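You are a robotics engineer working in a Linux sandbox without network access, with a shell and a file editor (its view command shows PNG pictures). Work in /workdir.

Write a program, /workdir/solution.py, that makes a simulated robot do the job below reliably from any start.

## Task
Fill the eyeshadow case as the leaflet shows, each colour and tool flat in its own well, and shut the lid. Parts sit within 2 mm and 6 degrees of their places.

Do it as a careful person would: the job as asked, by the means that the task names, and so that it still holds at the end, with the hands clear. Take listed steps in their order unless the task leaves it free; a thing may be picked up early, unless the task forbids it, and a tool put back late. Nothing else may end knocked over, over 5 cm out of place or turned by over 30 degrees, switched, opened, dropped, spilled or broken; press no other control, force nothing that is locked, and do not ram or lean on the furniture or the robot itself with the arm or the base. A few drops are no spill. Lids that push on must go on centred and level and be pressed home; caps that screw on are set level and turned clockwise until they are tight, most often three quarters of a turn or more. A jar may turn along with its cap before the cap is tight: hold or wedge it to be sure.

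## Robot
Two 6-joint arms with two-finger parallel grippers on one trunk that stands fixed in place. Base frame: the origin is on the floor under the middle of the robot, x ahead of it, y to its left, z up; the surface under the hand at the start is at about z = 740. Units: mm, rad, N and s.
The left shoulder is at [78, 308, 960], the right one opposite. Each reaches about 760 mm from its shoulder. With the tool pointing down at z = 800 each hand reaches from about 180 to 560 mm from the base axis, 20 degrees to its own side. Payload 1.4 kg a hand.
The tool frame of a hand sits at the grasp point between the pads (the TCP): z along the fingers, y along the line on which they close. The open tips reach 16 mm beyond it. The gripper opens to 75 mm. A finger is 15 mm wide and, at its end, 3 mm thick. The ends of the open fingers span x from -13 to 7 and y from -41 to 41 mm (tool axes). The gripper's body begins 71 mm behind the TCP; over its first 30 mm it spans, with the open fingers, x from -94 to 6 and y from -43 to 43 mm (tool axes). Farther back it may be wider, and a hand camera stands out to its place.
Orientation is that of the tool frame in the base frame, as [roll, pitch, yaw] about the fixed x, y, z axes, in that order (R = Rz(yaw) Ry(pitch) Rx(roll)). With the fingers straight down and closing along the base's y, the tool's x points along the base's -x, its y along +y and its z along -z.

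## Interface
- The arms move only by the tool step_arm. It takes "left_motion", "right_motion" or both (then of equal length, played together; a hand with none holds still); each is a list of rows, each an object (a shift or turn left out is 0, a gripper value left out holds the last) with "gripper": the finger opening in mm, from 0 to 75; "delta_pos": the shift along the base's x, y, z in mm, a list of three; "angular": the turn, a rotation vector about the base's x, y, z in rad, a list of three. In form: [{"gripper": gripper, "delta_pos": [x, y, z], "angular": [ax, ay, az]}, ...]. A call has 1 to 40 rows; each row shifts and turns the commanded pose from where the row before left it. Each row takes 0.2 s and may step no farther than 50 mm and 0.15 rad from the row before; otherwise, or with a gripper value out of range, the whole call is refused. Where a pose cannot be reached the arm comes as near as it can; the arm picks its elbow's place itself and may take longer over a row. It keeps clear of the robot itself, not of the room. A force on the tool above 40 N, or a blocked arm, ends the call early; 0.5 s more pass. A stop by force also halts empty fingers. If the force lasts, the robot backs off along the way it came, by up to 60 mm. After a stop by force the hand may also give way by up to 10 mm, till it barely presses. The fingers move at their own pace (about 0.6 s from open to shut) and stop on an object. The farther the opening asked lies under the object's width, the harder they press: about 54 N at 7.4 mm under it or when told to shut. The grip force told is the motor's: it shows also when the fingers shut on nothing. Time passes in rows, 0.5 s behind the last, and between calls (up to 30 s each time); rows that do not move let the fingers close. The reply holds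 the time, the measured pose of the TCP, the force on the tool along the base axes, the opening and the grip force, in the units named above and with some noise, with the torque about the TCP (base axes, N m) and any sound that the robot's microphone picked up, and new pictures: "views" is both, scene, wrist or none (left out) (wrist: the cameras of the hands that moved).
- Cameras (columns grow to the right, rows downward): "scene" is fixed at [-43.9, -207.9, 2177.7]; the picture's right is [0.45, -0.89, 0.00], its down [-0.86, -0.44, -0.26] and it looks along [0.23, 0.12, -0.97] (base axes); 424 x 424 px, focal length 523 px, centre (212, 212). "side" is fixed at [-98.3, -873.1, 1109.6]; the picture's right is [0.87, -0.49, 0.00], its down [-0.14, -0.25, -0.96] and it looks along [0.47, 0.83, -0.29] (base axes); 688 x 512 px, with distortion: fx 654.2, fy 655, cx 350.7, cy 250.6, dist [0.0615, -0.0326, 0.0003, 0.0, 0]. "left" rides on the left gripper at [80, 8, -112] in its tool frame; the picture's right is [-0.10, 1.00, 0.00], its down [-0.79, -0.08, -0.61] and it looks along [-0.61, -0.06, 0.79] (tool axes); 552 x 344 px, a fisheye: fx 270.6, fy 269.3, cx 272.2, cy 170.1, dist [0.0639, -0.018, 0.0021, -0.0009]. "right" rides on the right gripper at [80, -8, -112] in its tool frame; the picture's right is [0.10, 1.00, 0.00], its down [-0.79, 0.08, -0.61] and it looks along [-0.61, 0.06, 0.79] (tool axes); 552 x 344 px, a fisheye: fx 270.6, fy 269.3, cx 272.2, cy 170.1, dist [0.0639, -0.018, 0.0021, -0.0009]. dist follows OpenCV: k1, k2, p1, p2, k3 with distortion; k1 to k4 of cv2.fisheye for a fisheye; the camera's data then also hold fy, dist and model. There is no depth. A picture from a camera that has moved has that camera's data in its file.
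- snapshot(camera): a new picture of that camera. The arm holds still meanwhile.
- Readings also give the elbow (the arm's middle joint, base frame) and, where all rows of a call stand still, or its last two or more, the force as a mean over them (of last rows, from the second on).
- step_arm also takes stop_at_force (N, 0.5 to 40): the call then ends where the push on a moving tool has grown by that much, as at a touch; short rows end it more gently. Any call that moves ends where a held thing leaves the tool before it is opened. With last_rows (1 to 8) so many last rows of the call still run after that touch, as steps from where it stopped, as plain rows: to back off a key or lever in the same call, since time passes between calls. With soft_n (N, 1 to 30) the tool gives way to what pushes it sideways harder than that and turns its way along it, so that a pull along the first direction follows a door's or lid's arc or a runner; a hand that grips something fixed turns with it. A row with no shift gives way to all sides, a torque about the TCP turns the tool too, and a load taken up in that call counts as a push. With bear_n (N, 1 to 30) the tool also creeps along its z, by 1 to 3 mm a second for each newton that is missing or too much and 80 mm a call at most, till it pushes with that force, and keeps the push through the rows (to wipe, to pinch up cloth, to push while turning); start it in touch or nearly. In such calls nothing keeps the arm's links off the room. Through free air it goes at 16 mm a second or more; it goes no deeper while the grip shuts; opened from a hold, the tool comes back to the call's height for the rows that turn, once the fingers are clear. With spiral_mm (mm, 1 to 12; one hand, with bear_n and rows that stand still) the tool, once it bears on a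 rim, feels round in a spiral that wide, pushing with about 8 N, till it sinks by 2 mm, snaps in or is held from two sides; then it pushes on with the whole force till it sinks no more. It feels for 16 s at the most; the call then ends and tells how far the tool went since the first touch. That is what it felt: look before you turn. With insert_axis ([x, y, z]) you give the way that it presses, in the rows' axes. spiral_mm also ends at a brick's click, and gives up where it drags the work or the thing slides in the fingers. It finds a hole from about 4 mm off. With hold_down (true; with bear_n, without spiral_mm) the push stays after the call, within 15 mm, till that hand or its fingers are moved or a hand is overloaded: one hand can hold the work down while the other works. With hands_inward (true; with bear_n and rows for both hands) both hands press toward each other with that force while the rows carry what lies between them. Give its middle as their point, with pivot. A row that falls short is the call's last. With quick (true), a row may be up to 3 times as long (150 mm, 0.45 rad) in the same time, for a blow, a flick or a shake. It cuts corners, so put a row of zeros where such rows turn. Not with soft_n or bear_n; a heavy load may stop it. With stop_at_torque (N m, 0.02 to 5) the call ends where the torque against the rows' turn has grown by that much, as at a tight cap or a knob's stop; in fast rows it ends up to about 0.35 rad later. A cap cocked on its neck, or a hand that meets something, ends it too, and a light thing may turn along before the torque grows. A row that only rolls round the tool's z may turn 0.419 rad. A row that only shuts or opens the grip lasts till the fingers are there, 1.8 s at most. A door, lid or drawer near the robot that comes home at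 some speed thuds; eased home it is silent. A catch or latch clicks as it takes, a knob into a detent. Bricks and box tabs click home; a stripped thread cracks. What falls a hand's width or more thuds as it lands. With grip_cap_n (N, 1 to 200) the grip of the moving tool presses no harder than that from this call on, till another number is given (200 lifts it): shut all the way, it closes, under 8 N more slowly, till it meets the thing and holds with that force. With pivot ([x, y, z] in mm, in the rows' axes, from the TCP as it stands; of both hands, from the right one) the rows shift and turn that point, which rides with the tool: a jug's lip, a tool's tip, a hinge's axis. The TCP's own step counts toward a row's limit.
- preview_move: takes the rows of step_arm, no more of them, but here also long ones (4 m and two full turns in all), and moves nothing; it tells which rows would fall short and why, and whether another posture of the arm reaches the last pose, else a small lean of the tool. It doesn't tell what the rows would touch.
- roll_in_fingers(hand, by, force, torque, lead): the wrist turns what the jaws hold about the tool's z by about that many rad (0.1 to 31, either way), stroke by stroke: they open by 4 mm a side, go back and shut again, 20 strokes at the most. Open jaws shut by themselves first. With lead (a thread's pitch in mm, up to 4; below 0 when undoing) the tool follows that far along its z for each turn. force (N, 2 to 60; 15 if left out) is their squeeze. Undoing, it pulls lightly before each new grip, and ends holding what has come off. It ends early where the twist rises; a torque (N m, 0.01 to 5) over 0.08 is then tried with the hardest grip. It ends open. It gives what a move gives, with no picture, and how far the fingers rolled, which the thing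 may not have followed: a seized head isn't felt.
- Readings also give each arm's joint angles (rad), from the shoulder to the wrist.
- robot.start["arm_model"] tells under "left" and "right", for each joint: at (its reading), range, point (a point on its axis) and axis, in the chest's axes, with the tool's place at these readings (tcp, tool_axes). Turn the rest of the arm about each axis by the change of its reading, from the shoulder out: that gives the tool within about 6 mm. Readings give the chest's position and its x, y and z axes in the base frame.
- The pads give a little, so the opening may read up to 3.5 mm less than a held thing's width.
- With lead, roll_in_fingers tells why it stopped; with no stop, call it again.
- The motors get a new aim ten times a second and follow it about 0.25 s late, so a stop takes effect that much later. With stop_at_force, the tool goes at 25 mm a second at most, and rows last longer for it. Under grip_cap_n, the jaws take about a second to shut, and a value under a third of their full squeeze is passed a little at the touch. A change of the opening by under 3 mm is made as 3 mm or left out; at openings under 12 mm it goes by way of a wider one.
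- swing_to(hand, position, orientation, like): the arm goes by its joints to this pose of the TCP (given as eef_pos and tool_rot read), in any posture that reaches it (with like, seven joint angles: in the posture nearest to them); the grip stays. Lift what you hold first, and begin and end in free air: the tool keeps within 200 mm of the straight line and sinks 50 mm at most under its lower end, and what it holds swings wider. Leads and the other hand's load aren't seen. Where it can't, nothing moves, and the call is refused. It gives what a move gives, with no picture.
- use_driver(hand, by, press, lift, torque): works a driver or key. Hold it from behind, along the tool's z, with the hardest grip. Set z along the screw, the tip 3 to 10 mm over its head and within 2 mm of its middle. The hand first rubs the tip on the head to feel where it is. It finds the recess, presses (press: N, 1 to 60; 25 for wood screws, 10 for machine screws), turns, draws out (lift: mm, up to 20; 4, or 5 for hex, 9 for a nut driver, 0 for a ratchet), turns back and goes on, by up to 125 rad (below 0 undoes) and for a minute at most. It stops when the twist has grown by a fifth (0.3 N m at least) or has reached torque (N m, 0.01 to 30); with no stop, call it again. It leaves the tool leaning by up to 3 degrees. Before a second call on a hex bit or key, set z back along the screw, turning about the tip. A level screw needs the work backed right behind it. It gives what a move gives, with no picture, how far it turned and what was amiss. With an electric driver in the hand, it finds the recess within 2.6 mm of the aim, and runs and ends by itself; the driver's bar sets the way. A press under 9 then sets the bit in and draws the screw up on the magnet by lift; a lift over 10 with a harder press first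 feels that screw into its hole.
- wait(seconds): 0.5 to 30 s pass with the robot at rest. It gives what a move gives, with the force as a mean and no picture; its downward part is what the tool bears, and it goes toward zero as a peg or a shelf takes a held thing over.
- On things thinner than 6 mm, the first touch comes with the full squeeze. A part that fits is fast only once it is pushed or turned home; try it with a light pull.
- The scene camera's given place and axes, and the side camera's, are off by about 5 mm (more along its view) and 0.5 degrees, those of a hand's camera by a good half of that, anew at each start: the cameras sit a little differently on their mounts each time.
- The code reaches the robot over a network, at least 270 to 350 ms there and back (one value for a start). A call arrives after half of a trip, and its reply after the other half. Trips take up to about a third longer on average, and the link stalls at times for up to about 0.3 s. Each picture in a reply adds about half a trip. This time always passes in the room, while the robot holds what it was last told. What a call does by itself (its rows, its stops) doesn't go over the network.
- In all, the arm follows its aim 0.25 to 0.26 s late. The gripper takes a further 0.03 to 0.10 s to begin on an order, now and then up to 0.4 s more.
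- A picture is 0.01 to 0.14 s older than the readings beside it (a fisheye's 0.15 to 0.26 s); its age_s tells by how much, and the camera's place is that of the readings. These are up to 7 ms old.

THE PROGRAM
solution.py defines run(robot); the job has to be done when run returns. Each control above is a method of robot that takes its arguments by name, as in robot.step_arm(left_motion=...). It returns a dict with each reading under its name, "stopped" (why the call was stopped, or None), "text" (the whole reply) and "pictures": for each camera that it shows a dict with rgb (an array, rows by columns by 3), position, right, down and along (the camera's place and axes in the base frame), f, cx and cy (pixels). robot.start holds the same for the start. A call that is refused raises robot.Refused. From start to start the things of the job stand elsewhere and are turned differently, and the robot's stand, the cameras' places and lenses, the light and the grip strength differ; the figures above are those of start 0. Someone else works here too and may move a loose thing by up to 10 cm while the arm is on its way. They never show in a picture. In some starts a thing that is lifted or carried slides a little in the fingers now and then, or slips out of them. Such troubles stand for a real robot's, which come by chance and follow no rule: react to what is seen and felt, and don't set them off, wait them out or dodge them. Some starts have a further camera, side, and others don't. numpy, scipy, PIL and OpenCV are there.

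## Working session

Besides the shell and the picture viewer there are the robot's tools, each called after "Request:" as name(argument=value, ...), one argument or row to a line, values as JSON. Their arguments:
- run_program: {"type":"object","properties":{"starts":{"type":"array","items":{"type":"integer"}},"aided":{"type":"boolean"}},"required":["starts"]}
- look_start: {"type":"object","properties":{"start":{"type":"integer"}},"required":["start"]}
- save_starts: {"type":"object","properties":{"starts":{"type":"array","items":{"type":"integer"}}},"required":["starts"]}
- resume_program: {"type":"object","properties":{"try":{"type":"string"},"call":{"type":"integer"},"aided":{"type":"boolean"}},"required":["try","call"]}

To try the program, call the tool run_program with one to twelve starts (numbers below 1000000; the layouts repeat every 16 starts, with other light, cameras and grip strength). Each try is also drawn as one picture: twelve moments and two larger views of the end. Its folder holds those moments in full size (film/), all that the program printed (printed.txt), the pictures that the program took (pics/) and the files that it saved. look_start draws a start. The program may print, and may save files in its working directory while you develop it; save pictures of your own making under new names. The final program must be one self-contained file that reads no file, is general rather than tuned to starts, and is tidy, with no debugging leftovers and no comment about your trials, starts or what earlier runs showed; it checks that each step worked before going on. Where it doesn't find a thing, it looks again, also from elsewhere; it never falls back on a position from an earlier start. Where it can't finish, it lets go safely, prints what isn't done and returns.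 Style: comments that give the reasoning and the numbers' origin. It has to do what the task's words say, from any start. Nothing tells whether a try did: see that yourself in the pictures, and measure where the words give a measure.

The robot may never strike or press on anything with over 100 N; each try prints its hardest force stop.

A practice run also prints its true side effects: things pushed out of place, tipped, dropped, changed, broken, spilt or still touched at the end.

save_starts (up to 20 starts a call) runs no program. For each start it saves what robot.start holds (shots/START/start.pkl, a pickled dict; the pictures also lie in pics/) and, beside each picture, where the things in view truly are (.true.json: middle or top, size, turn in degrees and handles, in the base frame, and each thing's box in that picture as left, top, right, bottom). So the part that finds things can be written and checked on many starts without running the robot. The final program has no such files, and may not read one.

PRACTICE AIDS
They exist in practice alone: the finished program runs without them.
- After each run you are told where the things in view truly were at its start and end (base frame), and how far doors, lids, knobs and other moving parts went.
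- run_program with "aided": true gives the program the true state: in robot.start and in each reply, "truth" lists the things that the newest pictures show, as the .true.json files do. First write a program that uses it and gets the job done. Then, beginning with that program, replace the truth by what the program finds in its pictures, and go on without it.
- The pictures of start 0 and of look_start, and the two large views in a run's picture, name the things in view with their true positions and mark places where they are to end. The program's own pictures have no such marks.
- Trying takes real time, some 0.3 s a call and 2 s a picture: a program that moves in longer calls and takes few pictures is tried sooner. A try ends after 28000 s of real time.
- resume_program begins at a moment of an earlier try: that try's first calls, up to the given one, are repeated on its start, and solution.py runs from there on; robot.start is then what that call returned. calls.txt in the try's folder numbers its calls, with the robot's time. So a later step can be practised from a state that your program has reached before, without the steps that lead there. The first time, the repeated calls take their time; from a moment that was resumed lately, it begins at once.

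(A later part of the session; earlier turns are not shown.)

```bash
cd /workdir && ls runs/030_start74 runs/030_start74/pics | head -80; sed -n 55,80p runs/030_start74/calls.txt | cut -c1-200; cat dev/sv.py | head -40
```

```text
runs/030_start74:
calls.txt
film
film.png
log.txt
pics
printed.txt
rec.pkl
solution.py

runs/030_start74/pics:
000_left.json
000_left.png
000_right.json
000_right.png
000_scene.json
000_scene.png
000_side.json
000_side.png
004_scene.json
004_scene.png
008_left.json
008_left.png
010_left.json
010_left.png
013_left.json
013_left.png
016_left.json
016_left.png
019_left.json
019_left.png
022_left.json
022_left.png
025_left.json
025_left.png
028_left.json
028_left.png
030_left.json
030_left.png
034_left.json
034_left.png
037_left.json
037_left.png
040_left.json
040_left.png
044_left.json
044_left.png
047_left.json
047_left.png
050_left.json
050_left.png
051_left.json
051_left.png
058_left.json
058_left.png
061_left.json
061_left.png
063_left.json
063_left.png
067_left.json
067_left.png
068_left.json
068_left.png
072_left.json
072_left.png
080_left.json
080_left.png
082_left.json
082_left.png
085_left.json
085_left.png
088_left.json
088_left.png
092_left.json
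092_left.png
099_left.json
099_left.png
101_left.json
101_left.png
103_left.json
55 204.4 s step_arm
56 212.6 s step_arm
57 213.7 s step_arm
58 219.3 s step_arm
59 220.4 s step_arm
60 225.9 s step_arm
61 227.0 s step_arm
62 233.0 s step_arm
63 234.1 s swing_to
64 235.2 s step_arm
65 238.5 s step_arm
66 242.6 s step_arm
67 243.7 s step_arm
68 246.9 s step_arm
69 248.8 s step_arm
70 250.7 s step_arm
71 253.0 s step_arm
72 255.2 s step_arm
73 256.4 s step_arm
74 259.7 s step_arm
75 260.8 s step_arm
76 263.8 s step_arm
77 264.9 s step_arm
78 269.2 s step_arm
79 270.3 s step_arm
80 277.0 s step_arm
from lib import *
# sv.py run_start calls... [z=zoom] [c=x0,y0,x1,y1] [p=x,y,z marker]
run=sys.argv[1]; r,get,calls=loadrun(run); o=dict(a.split('=') for a in sys.argv[2:] if '=' in a); z=float(o.get('z',1)); x0,y0,x1,y1=map(int,o.get('c','0,0,552,344').split(',')); ims=[]
for c in [int(a) for a in sys.argv[2:] if '=' not in a]:
    c=min(k for k in calls if k>=c); a,v=get(c,False); im=gam(v.rgb,z)
    if 'p' in o: dots(im,v.pixel(np.array(list(map(float,o['p'].split(','))))+ROUND.edge[::2,0]),z)
    im=im[int(y0*z):int(y1*z),int(x0*z):int(x1*z)].copy(); cv2.putText(im,str(c),(4,14),0,.5,(255,0,0)); ims.append(im)
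n=int(o.get('n',2)); ims+=[ims[0]*0]*(-len(ims)%n)
cv2.imwrite('/workdir/v/a.png',np.vstack([np.hstack(ims[k:k+n]) for k in range(0,len(ims),n)])[...,::-1])
```

```bash
cd /workdir/dev && python3 sv.py 030_start74 64 67 70 73 z=1.3 && grep -i -n "moved\|someone\|side" ../runs/030_start74/printed.txt | head
```

```text
(no output)
```

View /workdir/v/a.png

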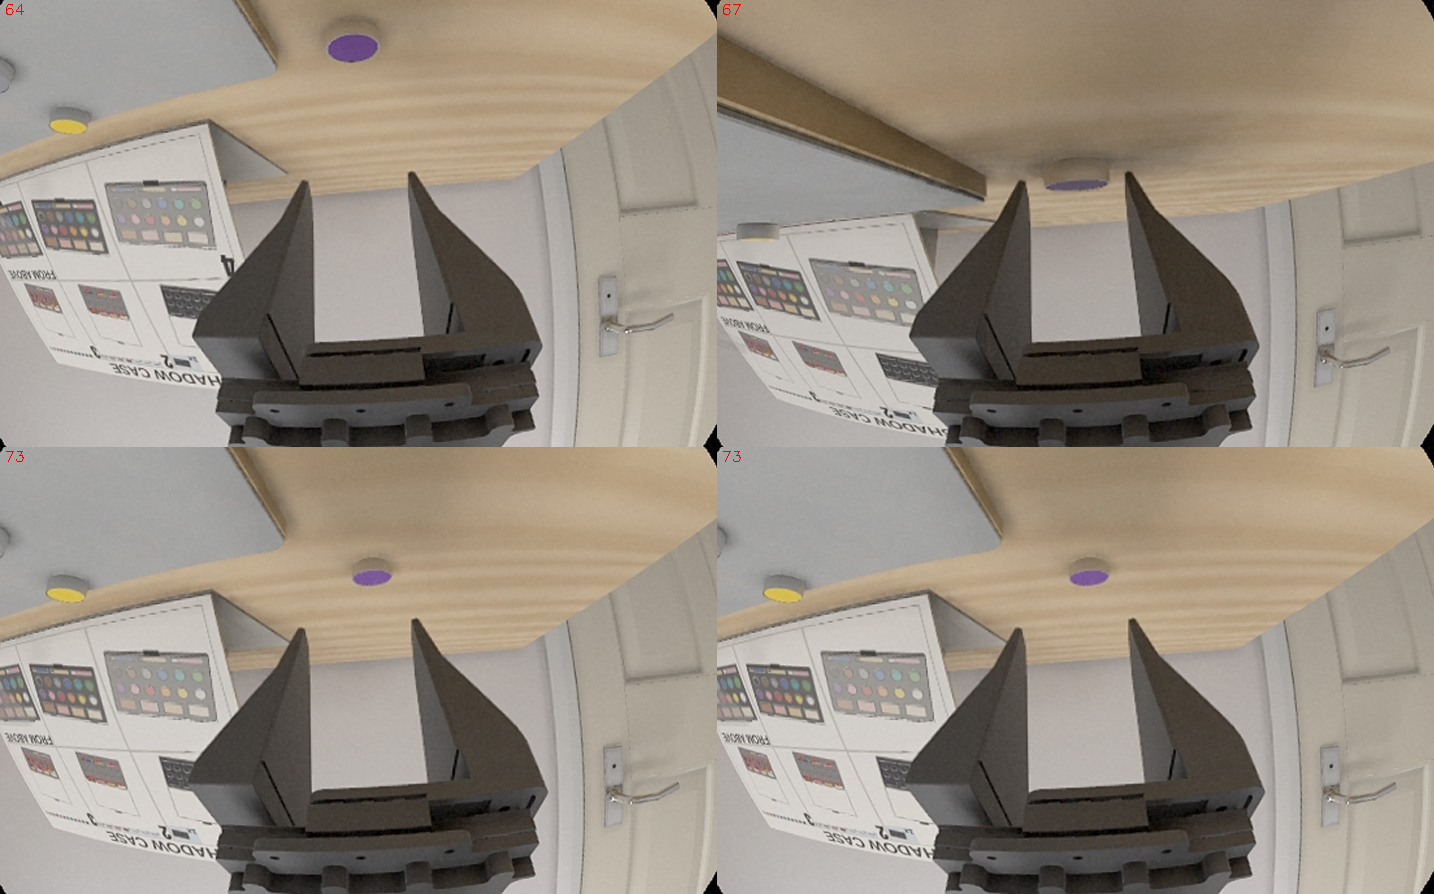

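```bash
cd /workdir && cat dev/p4_pans.py
```

```text
# ---------------------------------------------------------------- finding pans

# Brightness, and two colour differences that count double: the metal round the powder has every brightness.
OPPONENT = np.array([[1, 1, 1], [3, -3, 0], [1.7, 1.7, -3.4]], np.float32).T / 3


def board_colour(view):
    """The grey board's colour in this picture, against which all others are taken; None if it is not in sight."""
    x, y = np.meshgrid(np.arange(-100, 215, 12.0), np.arange(-330, 335, 12.0))
    X = np.stack([x.ravel(), y.ravel(), np.full(x.size, BOARD_Z)], 1)
    X = X[(np.abs(case.local(X)[:, 1]) > CASE[1] + 12) | (case.local(X)[:, 0] < -CASE[0] - 8)]
    uv = view.pixel(X)
    seen = view.shows(uv, 8) & (unit(X - view.p)[:, 2] < -0.4)
    return np.median(view.sample(view.rgb, uv[seen]), axis=0) if seen.sum() > 20 else None


def patches(view):
    """Outlines of evenly coloured, convex patches that could be a pan's face."""
    smooth = cv2.GaussianBlur(np.sqrt(view.rgb + 8), (0, 0), 1.0) @ OPPONENT
    slope = np.sqrt((cv2.Sobel(smooth, -1, 1, 0) ** 2 + cv2.Sobel(smooth, -1, 0, 1) ** 2).sum(2))
    found = []
    for level in np.percentile(slope, 35) * np.array([9, 5.5, 3.6, 2.6, 2.0]):
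        even = cv2.morphologyEx(((slope < level) & (view.hidden == 0)).astype(np.uint8), cv2.MORPH_OPEN, np.ones((3, 3)))
        _, labels, stats, middles = cv2.connectedComponentsWithStats(even, connectivity=4)
        spots = view.on_level(middles, BOARD_Z)
        mm = np.linalg.norm(spots - view.p, axis=1) / view.f[0]
        area = stats[:, 4] * mm ** 2
        for k in np.nonzero((stats[:, 4] > 25) & (area > 60) & (area < 2000) & (mm < 2))[0]:
            x, y, w, h, count = stats[k]
            hull = cv2.convexHull(np.argwhere(labels[y:y + h, x:x + w] == k)[:, ::-1].astype(np.int32))[:, 0] + [x, y]
            if count > 0.85 * cv2.contourArea(hull) and all(np.linalg.norm(middles[k] - m) > 2.5 for m, _ in found):
                found.append((middles[k], hull.astype(float)))
    return [hull for _, hull in found]


def widened(uv, pixels):
    ring = pixels * np.array([heading(a)[:2] for a in np.arange(12) * np.pi / 6])
    return cv2.convexHull((uv[:, None] + ring).reshape(-1, 2).astype(np.float32))[:, 0]


def poses_of(view, uv, shape):
    """The poses in which a face of this shape has the outline's middle and second moments."""
    rays = view.ray(uv)
    axis = unit(rays.mean(0))
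    right = unit(np.cross(view.R[:, 1], axis))
    frame = np.c_[right, np.cross(axis, right), axis]
    flat = 1000 * rays @ frame[:, :2] / (rays @ axis)[:, None]
    m = cv2.moments(flat.astype(np.float32))
    middle = np.array([m["m10"], m["m01"]]) / m["m00"]
    sizes, axes = np.linalg.eigh(np.array([[m["mu20"], m["mu11"]], [m["mu11"], m["mu02"]]]) / m["m00"])
    root = axes * np.sqrt(np.maximum(sizes, 1e-3)) @ axes.T
    # Stretched to equal moments a rectangle is a square, whose sides show its turn.
    angle = rad(cv2.minAreaRect(((flat - middle) @ np.linalg.inv(root)).astype(np.float32))[2])
    for spin in (0.0,) if shape.round else (angle, angle + np.pi / 2):
        A = root @ turn([0, 0, spin])[:2, :2] / shape.moments
        _, s, vt = np.linalg.svd(A)
        for sign in (-1, 1):
            long, short = (frame @ np.vstack([A / s[0], sign * np.sqrt(1 - (s[1] / s[0]) ** 2) * vt[1]])).T
            yield view.p + frame @ np.r_[middle, 1000] / s[0], np.c_[long, -short, np.cross(short, long)]


class Sight:
    """Where a face's outline runs in one picture: going outward, the first clear step away from its colour.

    Blur moves that step inward by some 0.2 mm, more or less so with colour and lens: `grow` is this likely error.
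    """
    grow = -0.2
    sway = 1.2  # pixels by which the whole picture may be off against a later one

    def __init__(self, view, shape, p, R, reach):
        self.view, self.edge = view, shape.edge
        inner = view.pixel(p + np.concatenate([shape.edge[::2, 0] * 0.3, shape.edge[:, 0] * 0.62]) @ R.T)
        inner = view.sample(view.rgb, inner[view.shows(inner, 1)])
        uv, n = across(view, placed(self.edge, p, R))
        seen = view.shows(uv - n * reach, 2) & view.shows(uv + n * 2, 2)
        self.index, self.uv, self.n = np.zeros(0, int), uv[:0], n[:0]
        self.shown, self.colour, self.rim = seen.mean(), np.ones(3), 0.0
        if len(inner) < 12 or seen.sum() < 8:
            return
        self.colour = np.median(inner, axis=0)
        s, rgb = profiles(view, view.rgb, uv[seen], n[seen], reach)
        change = ndi.gaussian_filter1d((rgb - self.colour) @ OPPONENT, 2.0, axis=1)
        offset, good = self.steps(s, change)
        self.index, self.uv, self.n = np.nonzero(seen)[0][good], (uv[seen] + n[seen] * offset[:, None])[good], n[seen][good]
        if good.any():
            self.rim = np.median(np.where(np.abs(s - offset[:, None]) < 1.2, change[..., 0], -np.inf).max(1)[good])

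    def steps(self, s, change):
        slope = 4 * np.gradient(np.linalg.norm(change, axis=2), axis=1)
        least = np.maximum(0.4 * slope.max(1, keepdims=True), 2.5)
        top = (slope >= least) & (slope >= np.roll(slope, -1, 1)) & (slope >= np.roll(slope, 1, 1))
        first = top[:, 2:].argmax(1) + 2
        offset, height = peaks(s, np.where(np.arange(len(s)) <= first[:, None] + 1, slope, 0))
        return offset, height >= least[:, 0]

    def misfit(self, p, R, grow, shift=0.0):
        edge = self.edge[self.index]
        return ((self.view.pixel(p + (edge[:, 0] + grow * edge[:, 2]) @ R.T) + shift - self.uv) * self.n).sum(1)


class RimSight(Sight):
    """Against the dark case, the outer edge of the bright rim is the plainer one: the steepest fall in brightness."""
    grow = 0.6

    def steps(self, s, change):
        offset, fall = peaks(s, -4 * np.gradient(change[..., 0], axis=1))
        return offset, fall > 4


class ToolSight(Sight):
    """Where a handle's outline runs in one picture: the steepest fall of its tinge."""
    grow = 0.0

    def __init__(self, view, shape, p, R, reach):
        self.view, self.edge = view, shape.outline((view.p - p) @ R)
        uv, n = across(view, placed(self.edge, p, R))
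        seen = view.shows(uv - n * 2, 2) & view.shows(uv + n * 2, 2)
        s, tinge = profiles(view, shape.tinge(view), uv, n, reach)
        offset, fall = peaks(s, -4 * ndi.gaussian_filter1d(tinge, 2.5, axis=1, order=1))
        good = seen & (fall > 0.05)
        self.index, self.uv, self.n, self.shown = np.nonzero(good)[0], (uv + n * offset[:, None])[good], n[good], seen.mean()


class Fit:
    """The pose of a face that best explains some sights, held near (p, R) within `spread` (mm and 0.01 rad).

    Each outline may be too large or small by `give` mm.
    """

    def __init__(self, shape, sights, p, R, spread, floor=None, give=0.3, steady=False):
        count = len(sights)

        def pose(x):
            return p + x[:3], R @ turn(0.01 * x[3:6])

        def misfit(x):
            at, axes = pose(x)
            shifts = np.r_[x[6 + count:], 0, 0].reshape(-1, 2)
            out = [s.misfit(at, axes, s.grow + grow, shift) for s, grow, shift in zip(sights, x[6:], shifts)]
            if floor is not None:
                out.append(np.full(25, 0.2 * (shape.hull(at, axes)[:, 2].min() - floor)))
            return np.concatenate(out)

        spread = np.r_[spread, np.full(count, give), np.repeat([0.4 if steady else s.sway for s in sights[:-1]], 2)]
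        if shape.tool:
            spread[3] = 0.01  # a turn about its own axis does not show
        x = solve(misfit, np.zeros(len(spread)), spread, 0.7, 0.5, rounds=3)
        self.shape, self.sights, (self.p, self.R), self.grow = shape, sights, pose(x), sights[-1].grow + x[5 + count]
        r = misfit(x)
        found = sum(len(s.index) for s in sights)
        shown = sum(s.shown * len(s.edge) for s in sights)
        self.support = (np.abs(r[:found]) < (1.2 if shape.tool else 0.7)).sum() / max(shown, 1)
        self.cost = 0.5 * np.log1p((r / 0.5) ** 2).sum() + 0.8 * (shown - found) + ((x / spread) ** 2).sum()
        self.tilt = np.arccos(np.clip(self.R[2, 2], -1, 1))


FREE = np.array([30, 30, 30, 50, 50, 50])
FLAT = np.array([30, 30, 1.0, 1.0, 1.0, 50])


def levelled(R):
    return turn([0, 0, np.arctan2(R[1, 0], R[0, 0])])


def rest(shape, sights, p, R):
    """The likeliest way in which a pan near this pose rests: flat on a surface, or leaning with its foot on one."""
    eye, fits = sights[-1].view.p, []
    for floor in (TABLE_Z, BOARD_Z, 0.0, WELL_Z, WELL_Z + HEIGHT) + (REST_Z,) * shape.tool:
        for axes, spread in ((levelled(R), FLAT), (R, FREE)):
            flat = spread is FLAT
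            rise = -shape.hull(np.zeros(3), axes)[:, 2].min()
            scale = (floor + rise - eye[2]) / (p[2] - eye[2])
            at = eye + (p - eye) * scale
            hull = shape.hull(at, axes)
            foot = at if flat else hull[hull[:, 2].argmin()]
            surface = 0.0 if floor > BOARD_Z else floor
            borne = outside(at, *RESTS) < 0 if floor == REST_Z else ground(foot, -4) <= surface <= ground(foot, 4)
            if borne and floor in (0.0, WELL_Z) and (flat or floor == WELL_Z):
                borne = case.sinks(hull if flat else foot) == (floor == WELL_Z)
            if abs(scale - 1) > 0.17 or not borne or (flat and R[2, 2] < 0.9):
                continue
            fit = Fit(shape, sights, at, axes, spread, None if flat else floor)
            hull = shape.hull(fit.p, fit.R)
            # Nothing reaches into the board, though what lies against its edge may seem to by the arm's error.
            fit.cost += max(0, (np.minimum(ground(hull, -9 if flat else -2), BOARD_Z) - hull[:, 2]).max() - 1.5) ** 2
            # It seldom lies on top of others, or on the board among the rests.
            fit.cost += 6 * (floor > 0) + 4 * (shape.tool and floor == BOARD_Z and outside(at, *RESTS) < 0)
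            # A pan can only lean where there is an edge to lean on.
            if not flat:
                propped = floor > BOARD_Z or (ground(hull, 3).max() > floor and fit.tilt > 0.2)
                fit.cost += 3 if propped or fit.tilt > 1.35 else 9
            fit.floor, fit.flat = floor, flat
            fits.append(fit)
    return min(fits, key=lambda f: f.cost, default=None)


def unlike(colour, other, dim=0.0):
    """How much two colours differ. Shade changes the hue little, the brightness much, the more so by `dim`."""
    colour, other = np.maximum(colour, 0.01), np.maximum(other, 0.01)
    shade = np.log(colour.sum() / other.sum())
    hue = np.log((colour / np.exp(shade) + 0.2) / (other + 0.2))
    return np.hypot(np.linalg.norm(hue) / 0.05, (shade + 0.2 * dim) / (0.16 + 0.08 * dim))


def misfits(shape, colour, dim=0.0):
    """How badly each name fits a colour."""
    names = {**{n: c for n, c in COLOUR.items() if SHAPE[n] is shape}, **OTHERS}
    return {name: unlike(colour, known, dim) for name, known in names.items()}


def surroundings(fit):
    """The colour just beyond a face, on the sides where the pan's own wall does not show."""
    view, edge = fit.sights[-1].view, placed(fit.shape.edge, fit.p, fit.R)
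    uv = view.pixel(edge[:, 0] + 3.5 * edge[:, 2])
    uv = uv[view.shows(uv, 2) & ((unit(view.p - edge[:, 0]) * edge[:, 2]).sum(1) < 0.12)]
    return np.median(view.sample(view.rgb, uv), axis=0) / view.board if len(uv) > 4 else np.ones(3)


def named(fit):
    """Give a fit its name, and a doubt that is 1 to 3 for a good sight from near."""
    sight = fit.sights[-1]
    fit.doubt = 8 * (1 - fit.support) + np.linalg.norm(fit.p - sight.view.p) / 200
    if fit.shape.tool:
        fit.name = next(name for name in TOOLS if TOOLS[name] is fit.shape)
        return fit
    colour, beyond, on_case = sight.colour / sight.view.board, surroundings(fit), case.distance(fit.p) < 0
    contrast = unlike(colour, beyond)
    # Where the board round it lies in the hand's shadow, so does the pan.
    if ground(fit.p, -20) == ground(fit.p, 25) == BOARD_Z:
        colour = colour / np.clip(beyond.mean() / 0.95, 0.7, 1)
    fit.misfits = misfits(fit.shape, colour, max(fit.tilt, 1.0 * on_case))
    fit.name, misfit = min(fit.misfits.items(), key=lambda item: item[1])
    # Only its bright rim tells the black pan from a well, whose floor looks like the case however that shines.
    if fit.name in ("black", "well") or on_case and contrast < 2:
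        rimmed = sight.rim > 0.08 * sight.view.board.mean() and fit.grow < sight.grow + 0.9
        fit.name = "black" if rimmed and fit.name in ("black", "well") else "well"
    # A patch in the colour of what is round it is more often wood grain or a label than a pan.
    fit.doubt += misfit + 2.5 * max(0, 1 - contrast)
    return fit


def may_be(fit, name):
    """Whether a face could have this colour. In shadow or aslant, white, grey and bare metal look much alike."""
    if named(fit).name in (name, "well") or name == "black":
        return fit.name == name
    if fit.tilt > 0.4 and {fit.name, name} < {*NEUTRAL, "metal"}:
        return True
    return fit.misfits[name] < min(fit.misfits.values()) + 1.8


def follow(view, shape, p, R, reaches=(3.5, 2.5), spread=FREE, give=0.4, floor=None, dark=False, support=0.7):
    """The thing near a guessed pose, by whichever kind of outline is the cleaner; None if it is not there."""
    fits = []
    dark = dark or case.distance(view.on_level(view.pixel(p), 0.0)) < 10
    for kind in (ToolSight,) if shape.tool else (Sight, RimSight) if dark else (Sight,):
        at, axes = p, R
        for reach in reaches:
            fit = Fit(shape, [kind(view, shape, at, axes, reach)], p, R, spread, floor, give)
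            at, axes = fit.p, fit.R
            if fit.support < 0.4:
                break
        fits += [fit] * int(fit.support > support)
    return min(fits, key=lambda fit: fit.cost, default=None)


def distinct(fits):
    """Of some poses of one thing, best first, those that truly differ."""
    fits = sorted(fits, key=lambda f: f.cost / len(f.shape.edge))
    return [f for k, f in enumerate(fits) if f.shape is fits[0].shape and all(f.R[:, 2] @ g.R[:, 2] < 0.99 for g in fits[:k])]


def find_pans(view, near=None, radius=0.0):
    """All faces in a picture, or those round a place, each as the list of its possible poses, best first."""
    found = []
    for uv in patches(view):
        spot = view.on_level(uv.mean(0), BOARD_Z)
        away = np.linalg.norm(spot - view.p)
        if near is not None and np.linalg.norm((spot - near)[:2]) > radius + 20 or view.p[2] < 0.3 * away:
            continue
        fits = []
        colour = np.median(view.sample(view.rgb, (uv + uv.mean(0)) / 2), axis=0) / view.board
        for shape in (ROUND, DEEP):
            if min(min(misfits(shape, colour, dim).values()) for dim in (0, 1.2)) > 6:
                continue
            # A patch ends two to four pixels inside its edge, the farther the stronger the contrast.
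            for p, R in (pose for pixels in (2.2, 3.7) for pose in poses_of(view, widened(uv, pixels), shape)):
                if any(f.shape is shape and f.support > 0.9 and f.R[:, 2] @ R[:, 2] > 0.96 for f in fits):
                    continue
                if abs(np.linalg.norm(p - view.p) / away - 1) < 0.3 and R[2, 2] > -0.3 and unit(view.p - p) @ R[:, 2] > 0.22:
                    fit = follow(view, shape, p, R, give=0.01)
                    fit = fit and fit.sights[0].shown > 0.6 and rest(shape, fit.sights, fit.p, fit.R)
                    if fit and fit.support > 0.7 and fit.R[2, 2] > -0.25 and unit(view.p - fit.p) @ fit.R[:, 2] > 0.22:
                        fits.append(named(fit))
        fits = distinct(f for f in fits if f.name != "well" and f.doubt < 8)
        found += [fits] * bool(fits)
    found.sort(key=lambda fits: fits[0].cost)
    return [f for k, f in enumerate(found) if all(np.linalg.norm(f[0].p - g[0].p) > 9 for g in found[:k])]


def find_tools(view):
    """The tools in a picture: streaks of a handle's tinge and size, with something that stands out beyond one end."""
    found = []
    for shape in TOOLS.values():
        tinge = cv2.morphologyEx(shape.tinge(view), cv2.MORPH_CLOSE, np.ones((5, 5)))
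        fits = []
        for level in (0.42, 0.58, 0.74):
            _, labels, stats, _ = cv2.connectedComponentsWithStats(((tinge > level) & (view.hidden == 0)).astype(np.uint8))
            for k in np.nonzero((stats[:, 4] > 150) & (stats[:, 4] < 6000))[0]:
                X = view.on_level(np.argwhere(labels == k)[:, ::-1], 0.0)
                along = np.linalg.svd(X - X.mean(0), full_matrices=False)[2][0]
                low, high = np.percentile(X @ along, [1, 99])
                scale = np.ptp(shape.stations) / (high - low + 1)
                if not 0.8 < scale < 1.25 or not 1.2 < (X @ np.cross(UP, along)).std() < 4.5:
                    continue
                middle = X.mean(0) + along * ((low + high) / 2 - X.mean(0) @ along)
                middle = view.p + (middle - view.p) * min(scale, 1.15)
                ways = []
                for way in (along, -along):
                    p = middle - way * shape.stations[[0, -1]].mean()
                    beyond = p + np.arange(26, 35, 2.0)[:, None, None] * way + np.array([[0], [-7], [7]]) * np.cross(UP, way)
                    shade = np.log(np.maximum(view.sample(view.rgb, view.pixel(beyond)), 0) / view.board + 0.2)
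                    ways.append((np.linalg.norm((shade[:, 1:] - shade[:, :1]) @ OPPONENT, axis=2).min(1).mean(), p, way))
                (butt, _, _), (tip, p, way) = sorted(ways, key=lambda w: w[0])
                fit = follow(view, shape, p + UP * HEIGHT / 2, np.c_[way, np.cross(UP, way), UP], (5, 3, 2.5), FREE * [1, 1, 1, 1, 0.1, 1], 0.2)
                fit = fit and fit.sights[0].shown > 0.93 and rest(shape, fit.sights, fit.p, fit.R)
                if fit and fit.support > 0.7 and tip > 0.1:
                    fits.append(named(fit))
                    fit.doubt += 4 * butt / tip
        found += [[min(fits, key=lambda f: f.doubt)]] if fits else []
    return found
```

```bash
cd /workdir && cat dev/p6_move.py; cat dev/lib.py
```

```text
# ---------------------------------------------------------------- moving

class Stuck(Exception):
    """A step cannot be done from where things are."""


class Mover:
    """The two arms, moved one at a time while the other waits at its side of the table."""

    def __init__(self, robot):
        self.robot = robot
        self.arms = [Arm(name, robot.start) for name in HANDS]
        self.room, self.busy, self.reply, self.clicked = None, None, robot.start, False

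    def note_reply(self, reply):
        self.reply = reply
        self.clicked |= "click" in reply["text"]
        for arm in self.arms:
            arm.read(reply)

    def send(self, arm, aims=(), still=0, opening=None, learn=0.25, **options):
        """Run the arm through these aims, then `still` rows with a new opening if given. False if it ended early."""
        before = arm.q
        pairs = arm.rows(aims, arm.opening) if len(aims) else []
        arm.opening = arm.opening if opening is None else float(np.clip(opening, 0, 75))
        pairs += [({"gripper": arm.opening}, pairs[-1][1] if pairs else arm.command)] * still
        arm.steps += len(pairs)
        for k in range(0, len(pairs), 40):
            self.note_reply(self.robot.step_arm(**{arm.name + "_motion": [row for row, _ in pairs[k:k + 40]]}, **options))
            # After a stop, or a row that fell short, the robot counts the next shift from about where the tool is.
            if self.reply["stopped"] or "out of reach" in self.reply["text"]:
                LOG('STOPPED', self.reply["stopped"], arm.name, arm.pose()[0], arm.pose()[1][:, 2], np.degrees(arm.q).round()) #DEV
                arm.command, arm.adrift = arm.chain.forward(arm.motors), True
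                return False
            arm.command = pairs[k:k + 40][-1][1]
        # A joint that has just moved trails its aim by its friction.
        lag = arm.aim - arm.motors
        for k, way in enumerate((-1, 1)):
            fresh = (way * (arm.q - before) > 0.004) & (not arm.adrift) & (way * lag > 0.1 * arm.FRICTION) & (way * lag < 2.2 * arm.FRICTION)
            arm.lag[k] += learn * fresh * (lag - arm.lag[k])
        return True

    def anchor(self, arm):
        """In free air: give the command as a whole pose, so that the robot and the program agree on it again."""
        p, R = arm.command
        try:
            self.note_reply(self.robot.swing_to(hand=arm.name, position=p.tolist(), like=self.reply[arm.name + "_joint angles"],
                                                orientation=Rotation.from_matrix(R).as_euler("xyz").tolist()))
            arm.adrift, arm.steps = bool(self.reply["stopped"]), 0
        except self.robot.Refused as why:
            LOG('anchor refused', why) #DEV
            pass

    def look(self, arm):
        """The view of a hand's camera. A picture is older than its readings, so the arm has to have stood still."""
        for _ in range(4):
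            before = arm.pose()[0]
            self.send(arm, still=1, learn=0, views="wrist")
            if arm.name in self.reply["pictures"] and np.linalg.norm(arm.pose()[0] - before) < 1.0:
                break
            LOG('not still', arm.pose()[0] - before) #DEV
        pictures = self.reply["pictures"] or self.robot.snapshot(camera=arm.name)["pictures"]
        return arm.view(pictures[arm.name])

    def grip(self, arm, opening):
        """Move the fingers alone. Their jolt shakes the joints toward the aim, so the aim is first set where they are."""
        self.send(arm, [arm.motors] * 2, still=2, opening=opening, learn=0)

    def glide(self, arm, p, R, speed=12):
        """One short move, with allowance for friction."""
        goal = arm.nearest(p, R)
        return self.send(arm, arm.paced([goal + arm.lead(goal - arm.q, 0.8)], speed), still=1)

    def settle(self, arm, p, R, beyond=0.0):
        """Come down on a pose from 7 mm over it, and go on for `beyond` mm.

        A joint that starts from rest jumps by a millimetre or two, but one that has run for a while trails its
        aim steadily. So each joint backs off and comes in from a known side, those not needed for sinking first.
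        Gives by how much the tool misses the pose, or None if the robot did not go through with the move.
        """
        goal = arm.nearest(p, R)
        down = arm.nearest(p - UP, R) - goal
        sinking = np.abs(down) > 0.0008
        way = np.where(sinking, np.sign(down), [1, 1, -1, 1, 1, 1])
        start = goal - way * np.maximum(7 * np.abs(down), 0.006 + 2 * arm.PLAY)
        ahead, behind = arm.lead(way), arm.lead(-way)
        first = start + np.where((arm.q - start) * way < -0.002, ahead, behind)
        count = max(2, int(np.linalg.norm(arm.pose()[0] - p) / 6))
        aims = [*np.linspace(arm.aim, first, count + 1)[1:], first]
        aims += [start + (goal - start) * np.where(sinking, k / 4, min(k / 2.5, 1)) + ahead for k in (0.3, 1, 2, 3, 4)]
        aims += [goal + ahead + down * sinking * depth for depth in np.linspace(0, beyond, int(np.ceil(beyond / 1.8)) + 1)[1:]]
        if not self.send(arm, aims, still=1, learn=0):
            arm.refused.append(goal)
            return None
        lag = arm.aim - arm.motors
        clean = (way * lag > 0) & (way * lag < 2.5 * arm.FRICTION) & (beyond == 0)
        for k, sense in enumerate((-1, 1)):
            arm.lag[k] += 0.5 * (clean & (way == sense)) * (lag - arm.lag[k])
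        LOG('  settle', (arm.pose()[0] - p) @ turn([0, 0, arm.bearing(p)]), (goal - arm.q) * 1e3, (lag * 1e3).round(), sinking * way) #DEV
        return arm.pose()[0] - p

    def drag(self, arm, point, shift, press, pull):
        """Slide a point that touches the case by a few mm, and end with these forces (N) downward and onward.

        The wrist's two soft joints make the shift, and the shoulder bears down. The other joints only take their
        share of the load, and so stay where their friction holds them.
        """
        levers, move = arm.levers(point), np.zeros(6)
        move[3:5] = np.linalg.solve(levers[3:5, :2].T, shift[:2])
        move[1] = -(move @ levers)[2] / levers[1, 2]
        lead = arm.lead(np.r_[0, -levers[1, 2], 0, move[3:5] / 4, 0])
        pressing = arm.motors + lead * [1, 1, 1, 0, 0, 1] + levers @ (-press * UP) / arm.STIFFNESS
        goal = arm.motors + move + lead + levers @ (pull * unit(shift) - press * UP) / arm.STIFFNESS
        return self.send(arm, np.linspace(pressing, goal, 8), still=2, learn=0)

    def track(self, arm, poses, speed):
        """Follow a path closely, with allowance for friction all along it."""
        way = np.array([arm.nearest(*pose) for pose in poses])
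        return self.send(arm, arm.paced(list(way + arm.lead(np.gradient(way, axis=0))), speed), still=1, learn=0)

    def route(self, arm, p, R):
        """Joint poses that lead to a pose, as low as is clear: what slips out on the way should not fall far."""
        (here, axes), goal, width = arm.pose(), arm.nearest(p, R), max(arm.width, arm.opening)
        points = np.concatenate([finger_points(width), body_points(width)])
        best = (-np.inf, None)
        for height in (-99, 33, 39, 48, 62, 90, 130, 170):
            # It may have to keep in front of the lid, and away from the robot.
            for near, far in ((-np.inf, np.inf), (-np.inf, 20), (-40, 20)):
                ends = [(at + UP * max(0, height - at[2]), a) for at, a in ((here, axes), (p, R))]
                between = [(np.r_[np.clip(at[0], near, far), at[1:]], a) for at, a in ends if not near < at[0] < far]
                corners = [arm.q] + [arm.nearest(*pose) for pose in ends[:1] + between + ends[1:]] + [goal]
                way = [q for a, b in zip(corners[1:-2], corners[2:-1]) for q in np.linspace(a, b, 14)]
                X = np.array([at + points @ a.T for at, a in map(arm.pose, way)])
                gap = np.minimum(self.room.gap(X), X[..., 2] - ground(X, 5)).min(1)
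                gap = np.minimum(gap, [arm.leeway(q) + 9 for q in way])
                # The arm strays some 10 mm from a fast path; a held pan hangs 5 mm below the tips.
                spare = gap.min() - min(16, max(gap[0], 6) - 1, max(gap[-1], 6) - 1) if height < 0 else gap.min() - 16
                if spare >= 0 and (height > 0 or gap.min() > 14 or np.linalg.norm(p - here) < 25):
                    return corners[1:]
                if gap.min() > best[0] + 2 and height > 0:
                    best = (gap.min(), corners[1:])
        LOG('tight route', best[0]) #DEV
        return best[1]

    def travel(self, arm, p, R, opening=None):
        if self.busy not in (None, arm):
            self.park(self.busy)
        self.busy = arm
        if opening is not None:
            arm.opening = float(opening)
        corners = self.route(arm, p, R)
        last = next((c for c in corners[-2::-1] if np.abs(c - corners[-1]).max() > 0.01), arm.q)
        # Coming down, the soft arm is late anyway; the allowance for friction is kept small.
        corners[-1] = corners[-1] + arm.lead(corners[-1] - last, 0.6)
        arrived = self.send(arm, arm.paced(corners, 42), still=1)
        if arrived and (arm.adrift or arm.steps > 150 and arm.opening > arm.width - 2):
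            self.anchor(arm)
        elif not arrived and not self.reply["stopped"]:
            arm.refused.append(corners[-1])
        return arrived

    def park(self, arm):
        q = arm.chain.inverse(arm.chain.base * [1, 1, 0] + [170, 190 * arm.side, 930], tool_axes(0.84 * arm.side))[0]
        self.send(arm, arm.paced(self.route(arm, *arm.pose(q)) if self.room else [q], 45))
        self.busy = None

    def look_at(self, arm, target, distance=175, facing=(), avoid=(), opening=None):
        """A picture of a place. The camera should see the sides `facing`, and `avoid` looking as from these places."""
        place, _ = arm.mount()
        width = arm.opening if opening is None else opening
        options = []
        for yaw in arm.bearing(target) + rad([0, -30, 30, -60, 60, -90, 90, -110, 110]):
            for pitch in rad([0, 15, 30, 42, -18, -36]):
                R = tool_axes(yaw, pitch)
                # The picture is free of the fingers up to 29 degrees from the tool's axis, and wide to the sides.
                for aside in (0, -0.5, 0.5):
                    sight = R @ unit([-0.33, aside, 1])
                    for far in (1, 1.25, 1.6, 2.1):
                        p = target - sight * distance * far - R @ place
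                        cost = 3 * (far - 1) + abs(aside) + 0.2 * abs(wrap(yaw - arm.bearing(target)))
                        cost += sum(12 * max(0, 0.75 + sight @ n) for n in facing)
                        cost += sum(14 * max(0, 0.5 - np.linalg.norm(sight - unit(target - eye))) for eye in avoid)
                        options += [(cost, p, R)] * int(22 < p[2] < 260)
        best = (np.inf,)
        for cost, p, R in sorted(options, key=lambda option: option[0]):
            if cost > best[0]:
                break
            cost += 0.5 * arm.effort(p, R)
            if cost < best[0] and self.room.stand(np.linspace(p + R @ place, target, 20)).min() > 15:
                best = min(best, (cost + 2 * self.room.crowding(p - 10 * UP, R, width), p, R), key=lambda option: option[0])
        if best[0] == np.inf:
            raise Stuck("there is no clear place to look from")
        self.travel(arm, *best[1:], opening)
        return self.look(arm)
import glob,os,pickle,sys,time
HERE=os.path.dirname(os.path.abspath(__file__))
SRC=''.join(open(f).read() for f in sorted(glob.glob(HERE+'/p[0-9]_*.py')))
SRC+=open(HERE+'/devtail.py').read()
open('/tmp/sol.py','w').write(SRC)
exec(compile(SRC,'/tmp/sol.py','exec'))
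from mont import mont
np.set_printoptions(suppress=True,precision=2,linewidth=220)
def gam(rgb,s=1,g=.65): return cv2.resize((255*(np.clip(rgb,0,255)/255)**g).astype('u1'),None,fx=s,fy=s,interpolation=cv2.INTER_CUBIC)
def dots(im,uv,s=1,c=(0,255,0),r=1):
    for q in np.reshape(uv,(-1,2)):
        if np.abs(q).max()<5000: cv2.circle(im,tuple(np.round((q+.5)*s-.5).astype(int).tolist()),r,c,-1)
    return im
def loadviews():
    O=pickle.load(open(HERE+'/views.pkl','rb')); out={}
    for k,(o,e,V) in O.items():
        out[k]=[]
        for d in V:
            v=View.__new__(View); v.__dict__.update(d); v.rgb=v.rgb.astype('f4'); v.grey=v.rgb.mean(2); out[k].append(v)
    return out
def ortho(V,z,x0,x1,y0,y1,res):
    X,Y=np.meshgrid(np.arange(x1,x0,-res),np.arange(y1,y0,-res),indexing='ij'); P=np.stack([X,Y,X*0+z],-1); im=np.zeros(P.shape,'f4'); best=np.full(X.shape,1e9)
    for v in V:
        uv=v.pixel(P); d=np.linalg.norm(P-v.p,axis=-1)**2/(v.p[2]-z); ok=v.shows(uv,8)&(d<best)&(np.linalg.norm(uv-v.c,axis=-1)<290); im[ok]=v.sample(v.rgb,uv)[ok]; best[ok]=d[ok]
    return im
def grid(im,x1,y1,res,step=50,c=(255,0,0)):
    for x in range(int(x1//step*step),int(x1-im.shape[0]*res),-step):
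        cv2.putText(im,str(x),(2,int((x1-x)/res)-2),0,.4,c)
        for y in range(int(y1//step*step),int(y1-im.shape[1]*res),-step): cv2.drawMarker(im,(int(round((y1-y)/res)),int(round((x1-x)/res))),c,0,7)
    for y in range(int(y1//step*step),int(y1-im.shape[1]*res),-step): cv2.putText(im,str(y),(int((y1-y)/res),12),0,.4,c)
    return im
def loadrun(d):
    """views of a run by call, with arms"""
    from PIL import Image
    d='/workdir/runs/'+d; r=pickle.load(open(d+'/rec.pkl','rb'))
    arms={h:Arm(h,r['start']) for h in HANDS}
    fs=sorted([f for f in os.listdir(d+'/pics') if f.endswith(('left.png','right.png')) and not f.startswith('000')],key=lambda f:int(f.split('_')[0]))
    if len(fs)!=len(r['views']):
        import json
        keep=[]; k=0
        for v in r['views']:
            while np.abs(np.array(json.load(open(d+'/pics/'+fs[k][:-3]+'json'))['position'])-v['meta']['position']).max()>1e-3: k+=1
            keep.append(fs[k]); k+=1
        fs=keep
    for a in arms.values(): a.origin,a.yaw=r['origin'],r['yaw']; a.learnt=r['learnt'].get(a.name,a.learnt); a.errors=a.learnt.copy()
    idx={v['call']:(v,f) for v,f in zip(r['views'],fs)}
    def get(call,learnt=True):
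        v,f=idx[call]; a=arms[v['hand']]; a.errors=a.learnt.copy() if learnt else v['errors'].copy()
        a.q=v['q']; a.width=v['width']; a.board=v['board']
        w=View(dict(v['meta'],rgb=np.array(Image.open(d+'/pics/'+f).convert('RGB')))); w.q,w.width,w.board,w.call=v['q'],v['width'],v['board'],call
        a.place(w); case.p,case.R=v.get('case',(np.zeros(3),np.eye(3))); return a,w
    return r,get,list(idx)
def well_dots():
    out=[]
    for n,w in WELL.items():
        if SHAPE[n].round: out+=[w*[1,1,0]+14.43*heading(a) for a in np.arange(24)*np.pi/12]
        else: out+=[w*[1,1,0]+[x,y,0] for x in (-14.85,14.85) for y in np.linspace(-25.5,25.5,9)]+[w*[1,1,0]+[x,y,0] for y in (-25.5,25.5) for x in np.linspace(-14.85,14.85,7)]
    return np.array(out)
```

```bash
cd /workdir && grep -c "" /dev/null; for f in runs/0{19,24,25,26,27,28,29,30}_start*/log.txt; do awk -v f=$f '/ plan /{pl=$0} / sight \[/{s=$0} / blind/{b=1; bc=$1} / closed /{ if(b){ split(pl,a," plan "); print f, bc, a[2], $4; } b=0}' $f; done | cut -c1-120; grep -c "NOT HELD" runs/024_*/log.txt
```

```text
0
runs/019_start81/log.txt 362 grey 9.06 (left (0 38) 1.71) False 25.60
runs/019_start81/log.txt 581 purple 9.48 (left (0 43) 1.63) False 25.50
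runs/019_start81/log.txt 749 bronze 20.82 (right (2 -110) 0.36) False 48.10
runs/019_start82/log.txt 493 yellow 9.04 (left (0 43) 1.64) False 20.80
runs/019_start82/log.txt 521 yellow 9.53 (left (0 43) 2.11) False 25.50
runs/019_start82/log.txt 653 purple 10.07 (left (0 38) 1.57) False 25.50
runs/019_start83/log.txt 489 blue 8.72 (left (0 60) 0.97) False 25.30
runs/019_start89/log.txt 410 yellow 9.01 (left (0 43) 1.63) False 25.60
runs/019_start89/log.txt 564 purple 9.59 (left (0 60) 0.84) False 20.50
runs/019_start90/log.txt 328 grey 9.52 (left (0 38) 1.27) False 25.60
runs/019_start90/log.txt 377 metal 14.37 (left (0 50) 2.26) False 25.60
runs/019_start90/log.txt 417 yellow 16.40 (left (0 43) 1.85) False 25.40
runs/019_start90/log.txt 635 purple 10.21 (left (0 43) 1.63) False 25.40
runs/019_start90/log.txt 779 black 9.60 (left (0 60) 1.04) False 25.60
runs/019_start91/log.txt 134 pearl 6.60 (right (0 27) 0.98) True 47.70
runs/019_start91/log.txt 259 grey 9.18 (left (0 43) 1.63) False 25.30
runs/019_start91/log.txt 400 purple 8.69 (left (0 38) 1.35) False 25.30
runs/019_start93/log.txt 309 grey 11.33 (left (0 43) 3.03) False 25.50
runs/019_start93/log.txt 544 purple 9.50 (left (0 43) 1.60) False 25.20
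runs/019_start94/log.txt 421 grey 4.05 (left (0 27) 2.41) True 25.70
runs/019_start94/log.txt 555 red 21.56 (left (0 -100) 0.37) False 25.40
runs/019_start94/log.txt 737 teal 9.05 (left (0 60) 1.00) False 25.40
runs/024_start101/log.txt 298 yellow 9.04 (left (0 38) 1.27) False 25.20
runs/024_start101/log.txt 343 orange 9.18 (left (0 40) 0.50) False 25.20
runs/024_start103/log.txt 286 grey 1.90 (left (0 27) 0.69) True 20.50
runs/024_start103/log.txt 296 grey 1.92 (left (0 27) 0.71) True 25.40
runs/024_start106/log.txt 311 grey 9.33 (left (0 38) 1.29) False 25.60
runs/024_start106/log.txt 370 yellow 9.90 (left (0 43) 1.63) False 25.50
runs/024_start106/log.txt 734 metal 14.36 (left (0 50) 2.24) False 25.60
runs/024_start106/log.txt 750 black 15.61 (left (0 60) 1.03) False 25.60
runs/024_start107/log.txt 419 grey 9.00 (left (0 43) 1.68) False 25.40
runs/024_start82/log.txt 141 pearl 3.27 (right (1 27) 0.70) True 26.80
runs/024_start82/log.txt 363 yellow 9.06 (left (0 43) 1.72) False 25.50
runs/024_start82/log.txt 483 purple 9.46 (left (0 38) 1.45) False 25.50
runs/024_start94/log.txt 405 red 21.45 (right (0 -100) 0.96) False 25.40
runs/024_start94/log.txt 567 teal 9.01 (left (0 60) 1.03) False 25.70
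runs/024_start97/log.txt 287 bronze 20.79 (right (0 -110) 0.32) False 48.30
runs/024_start97/log.txt 367 grey 8.72 (left (0 38) 1.36) False 25.40
runs/024_start97/log.txt 508 pink 8.12 (left (0 40) 0.52) False 25.40
runs/024_start97/log.txt 562 purple 9.48 (left (0 43) 1.63) False 25.40
runs/024_start99/log.txt 479 blue 8.65 (left (0 60) 0.99) False 25.40
runs/027_start10/log.txt 53 yellow 12.03 (left (0 47) 2.32) False 25.50
runs/027_start10/log.txt 70 yellow 3.20 (left (0 27) 0.94) True 25.50
runs/027_start106/log.txt 47 yellow 12.02 (left (0 47) 2.31) False 25.60
runs/027_start26/log.txt 47 yellow 12.17 (left (0 50) 2.28) False 25.50
runs/027_start26/log.txt 132 purple 20.22 (left (0 50) 2.29) False 25.50
runs/027_start26/log.txt 166 purple 29.97 (left (0 33) 1.00) False 25.50
runs/027_start26/log.txt 184 purple 35.99 (left (0 33) 1.02) False 25.50
runs/027_start26/log.txt 200 purple 42.93 (left (0 43) 1.64) False 25.50
runs/027_start42/log.txt 47 yellow 12.20 (left (0 50) 2.29) False 25.40
runs/027_start42/log.txt 121 purple 19.83 (left (0 47) 2.00) False 25.40
runs/027_start42/log.txt 156 purple 30.00 (left (0 33) 1.00) False 25.40
runs/027_start58/log.txt 70 yellow 11.13 (left (0 43) 1.65) False 25.50
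runs/027_start90/log.txt 59 yellow 12.11 (left (0 47) 2.37) False 25.40
runs/027_start90/log.txt 146 purple 20.78 (left (0 50) 2.82) False 25.40
runs/027_start90/log.txt 167 purple 24.45 (left (0 38) 1.26) False 25.40
runs/027_start90/log.txt 184 purple 30.99 (left (0 38) 1.81) False 25.60
runs/027_start90/log.txt 201 purple 36.92 (left (0 38) 1.75) False 25.40
runs/029_start13/log.txt 58 grey 12.11 (left (0 43) 1.63) False 21.40
runs/029_start13/log.txt 87 grey 13.12 (left (0 50) 2.30) False 21.40
runs/029_start13/log.txt 113 grey 12.44 (left (0 43) 1.96) False 21.40
runs/029_start13/log.txt 160 grey 12.82 (left (0 47) 2.18) False 21.40
runs/029_start2/log.txt 57 yellow 8.33 (left (0 38) 1.25) False 25.40
runs/029_start58/log.txt 88 purple 18.69 (left (0 38) 1.26) False 25.50
runs/030_start10/log.txt 110 purple 18.55 (left (0 38) 1.25) False 25.50
runs/030_start13/log.txt 64 grey 13.27 (left (0 47) 2.39) False 25.40
runs/030_start2/log.txt 71 yellow 9.12 (left (0 43) 1.84) False 25.40
runs/030_start58/log.txt 80 purple 19.27 (left (0 43) 1.64) False 25.50
runs/030_start74/log.txt 67 purple 20.02 (left (0 47) 2.28) False 20.90
runs/024_start101/log.txt:2
runs/024_start103/log.txt:5
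runs/024_start104/log.txt:0
runs/024_start106/log.txt:0
runs/024_start107/log.txt:1
runs/024_start108/log.txt:2
runs/024_start111/log.txt:0
runs/024_start82/log.txt:0
runs/024_start94/log.txt:0
runs/024_start96/log.txt:1
runs/024_start97/log.txt:0
runs/024_start99/log.txt:0awk: fatal: cannot open file `runs/028_start*/log.txt' for reading: No such file or directory
```

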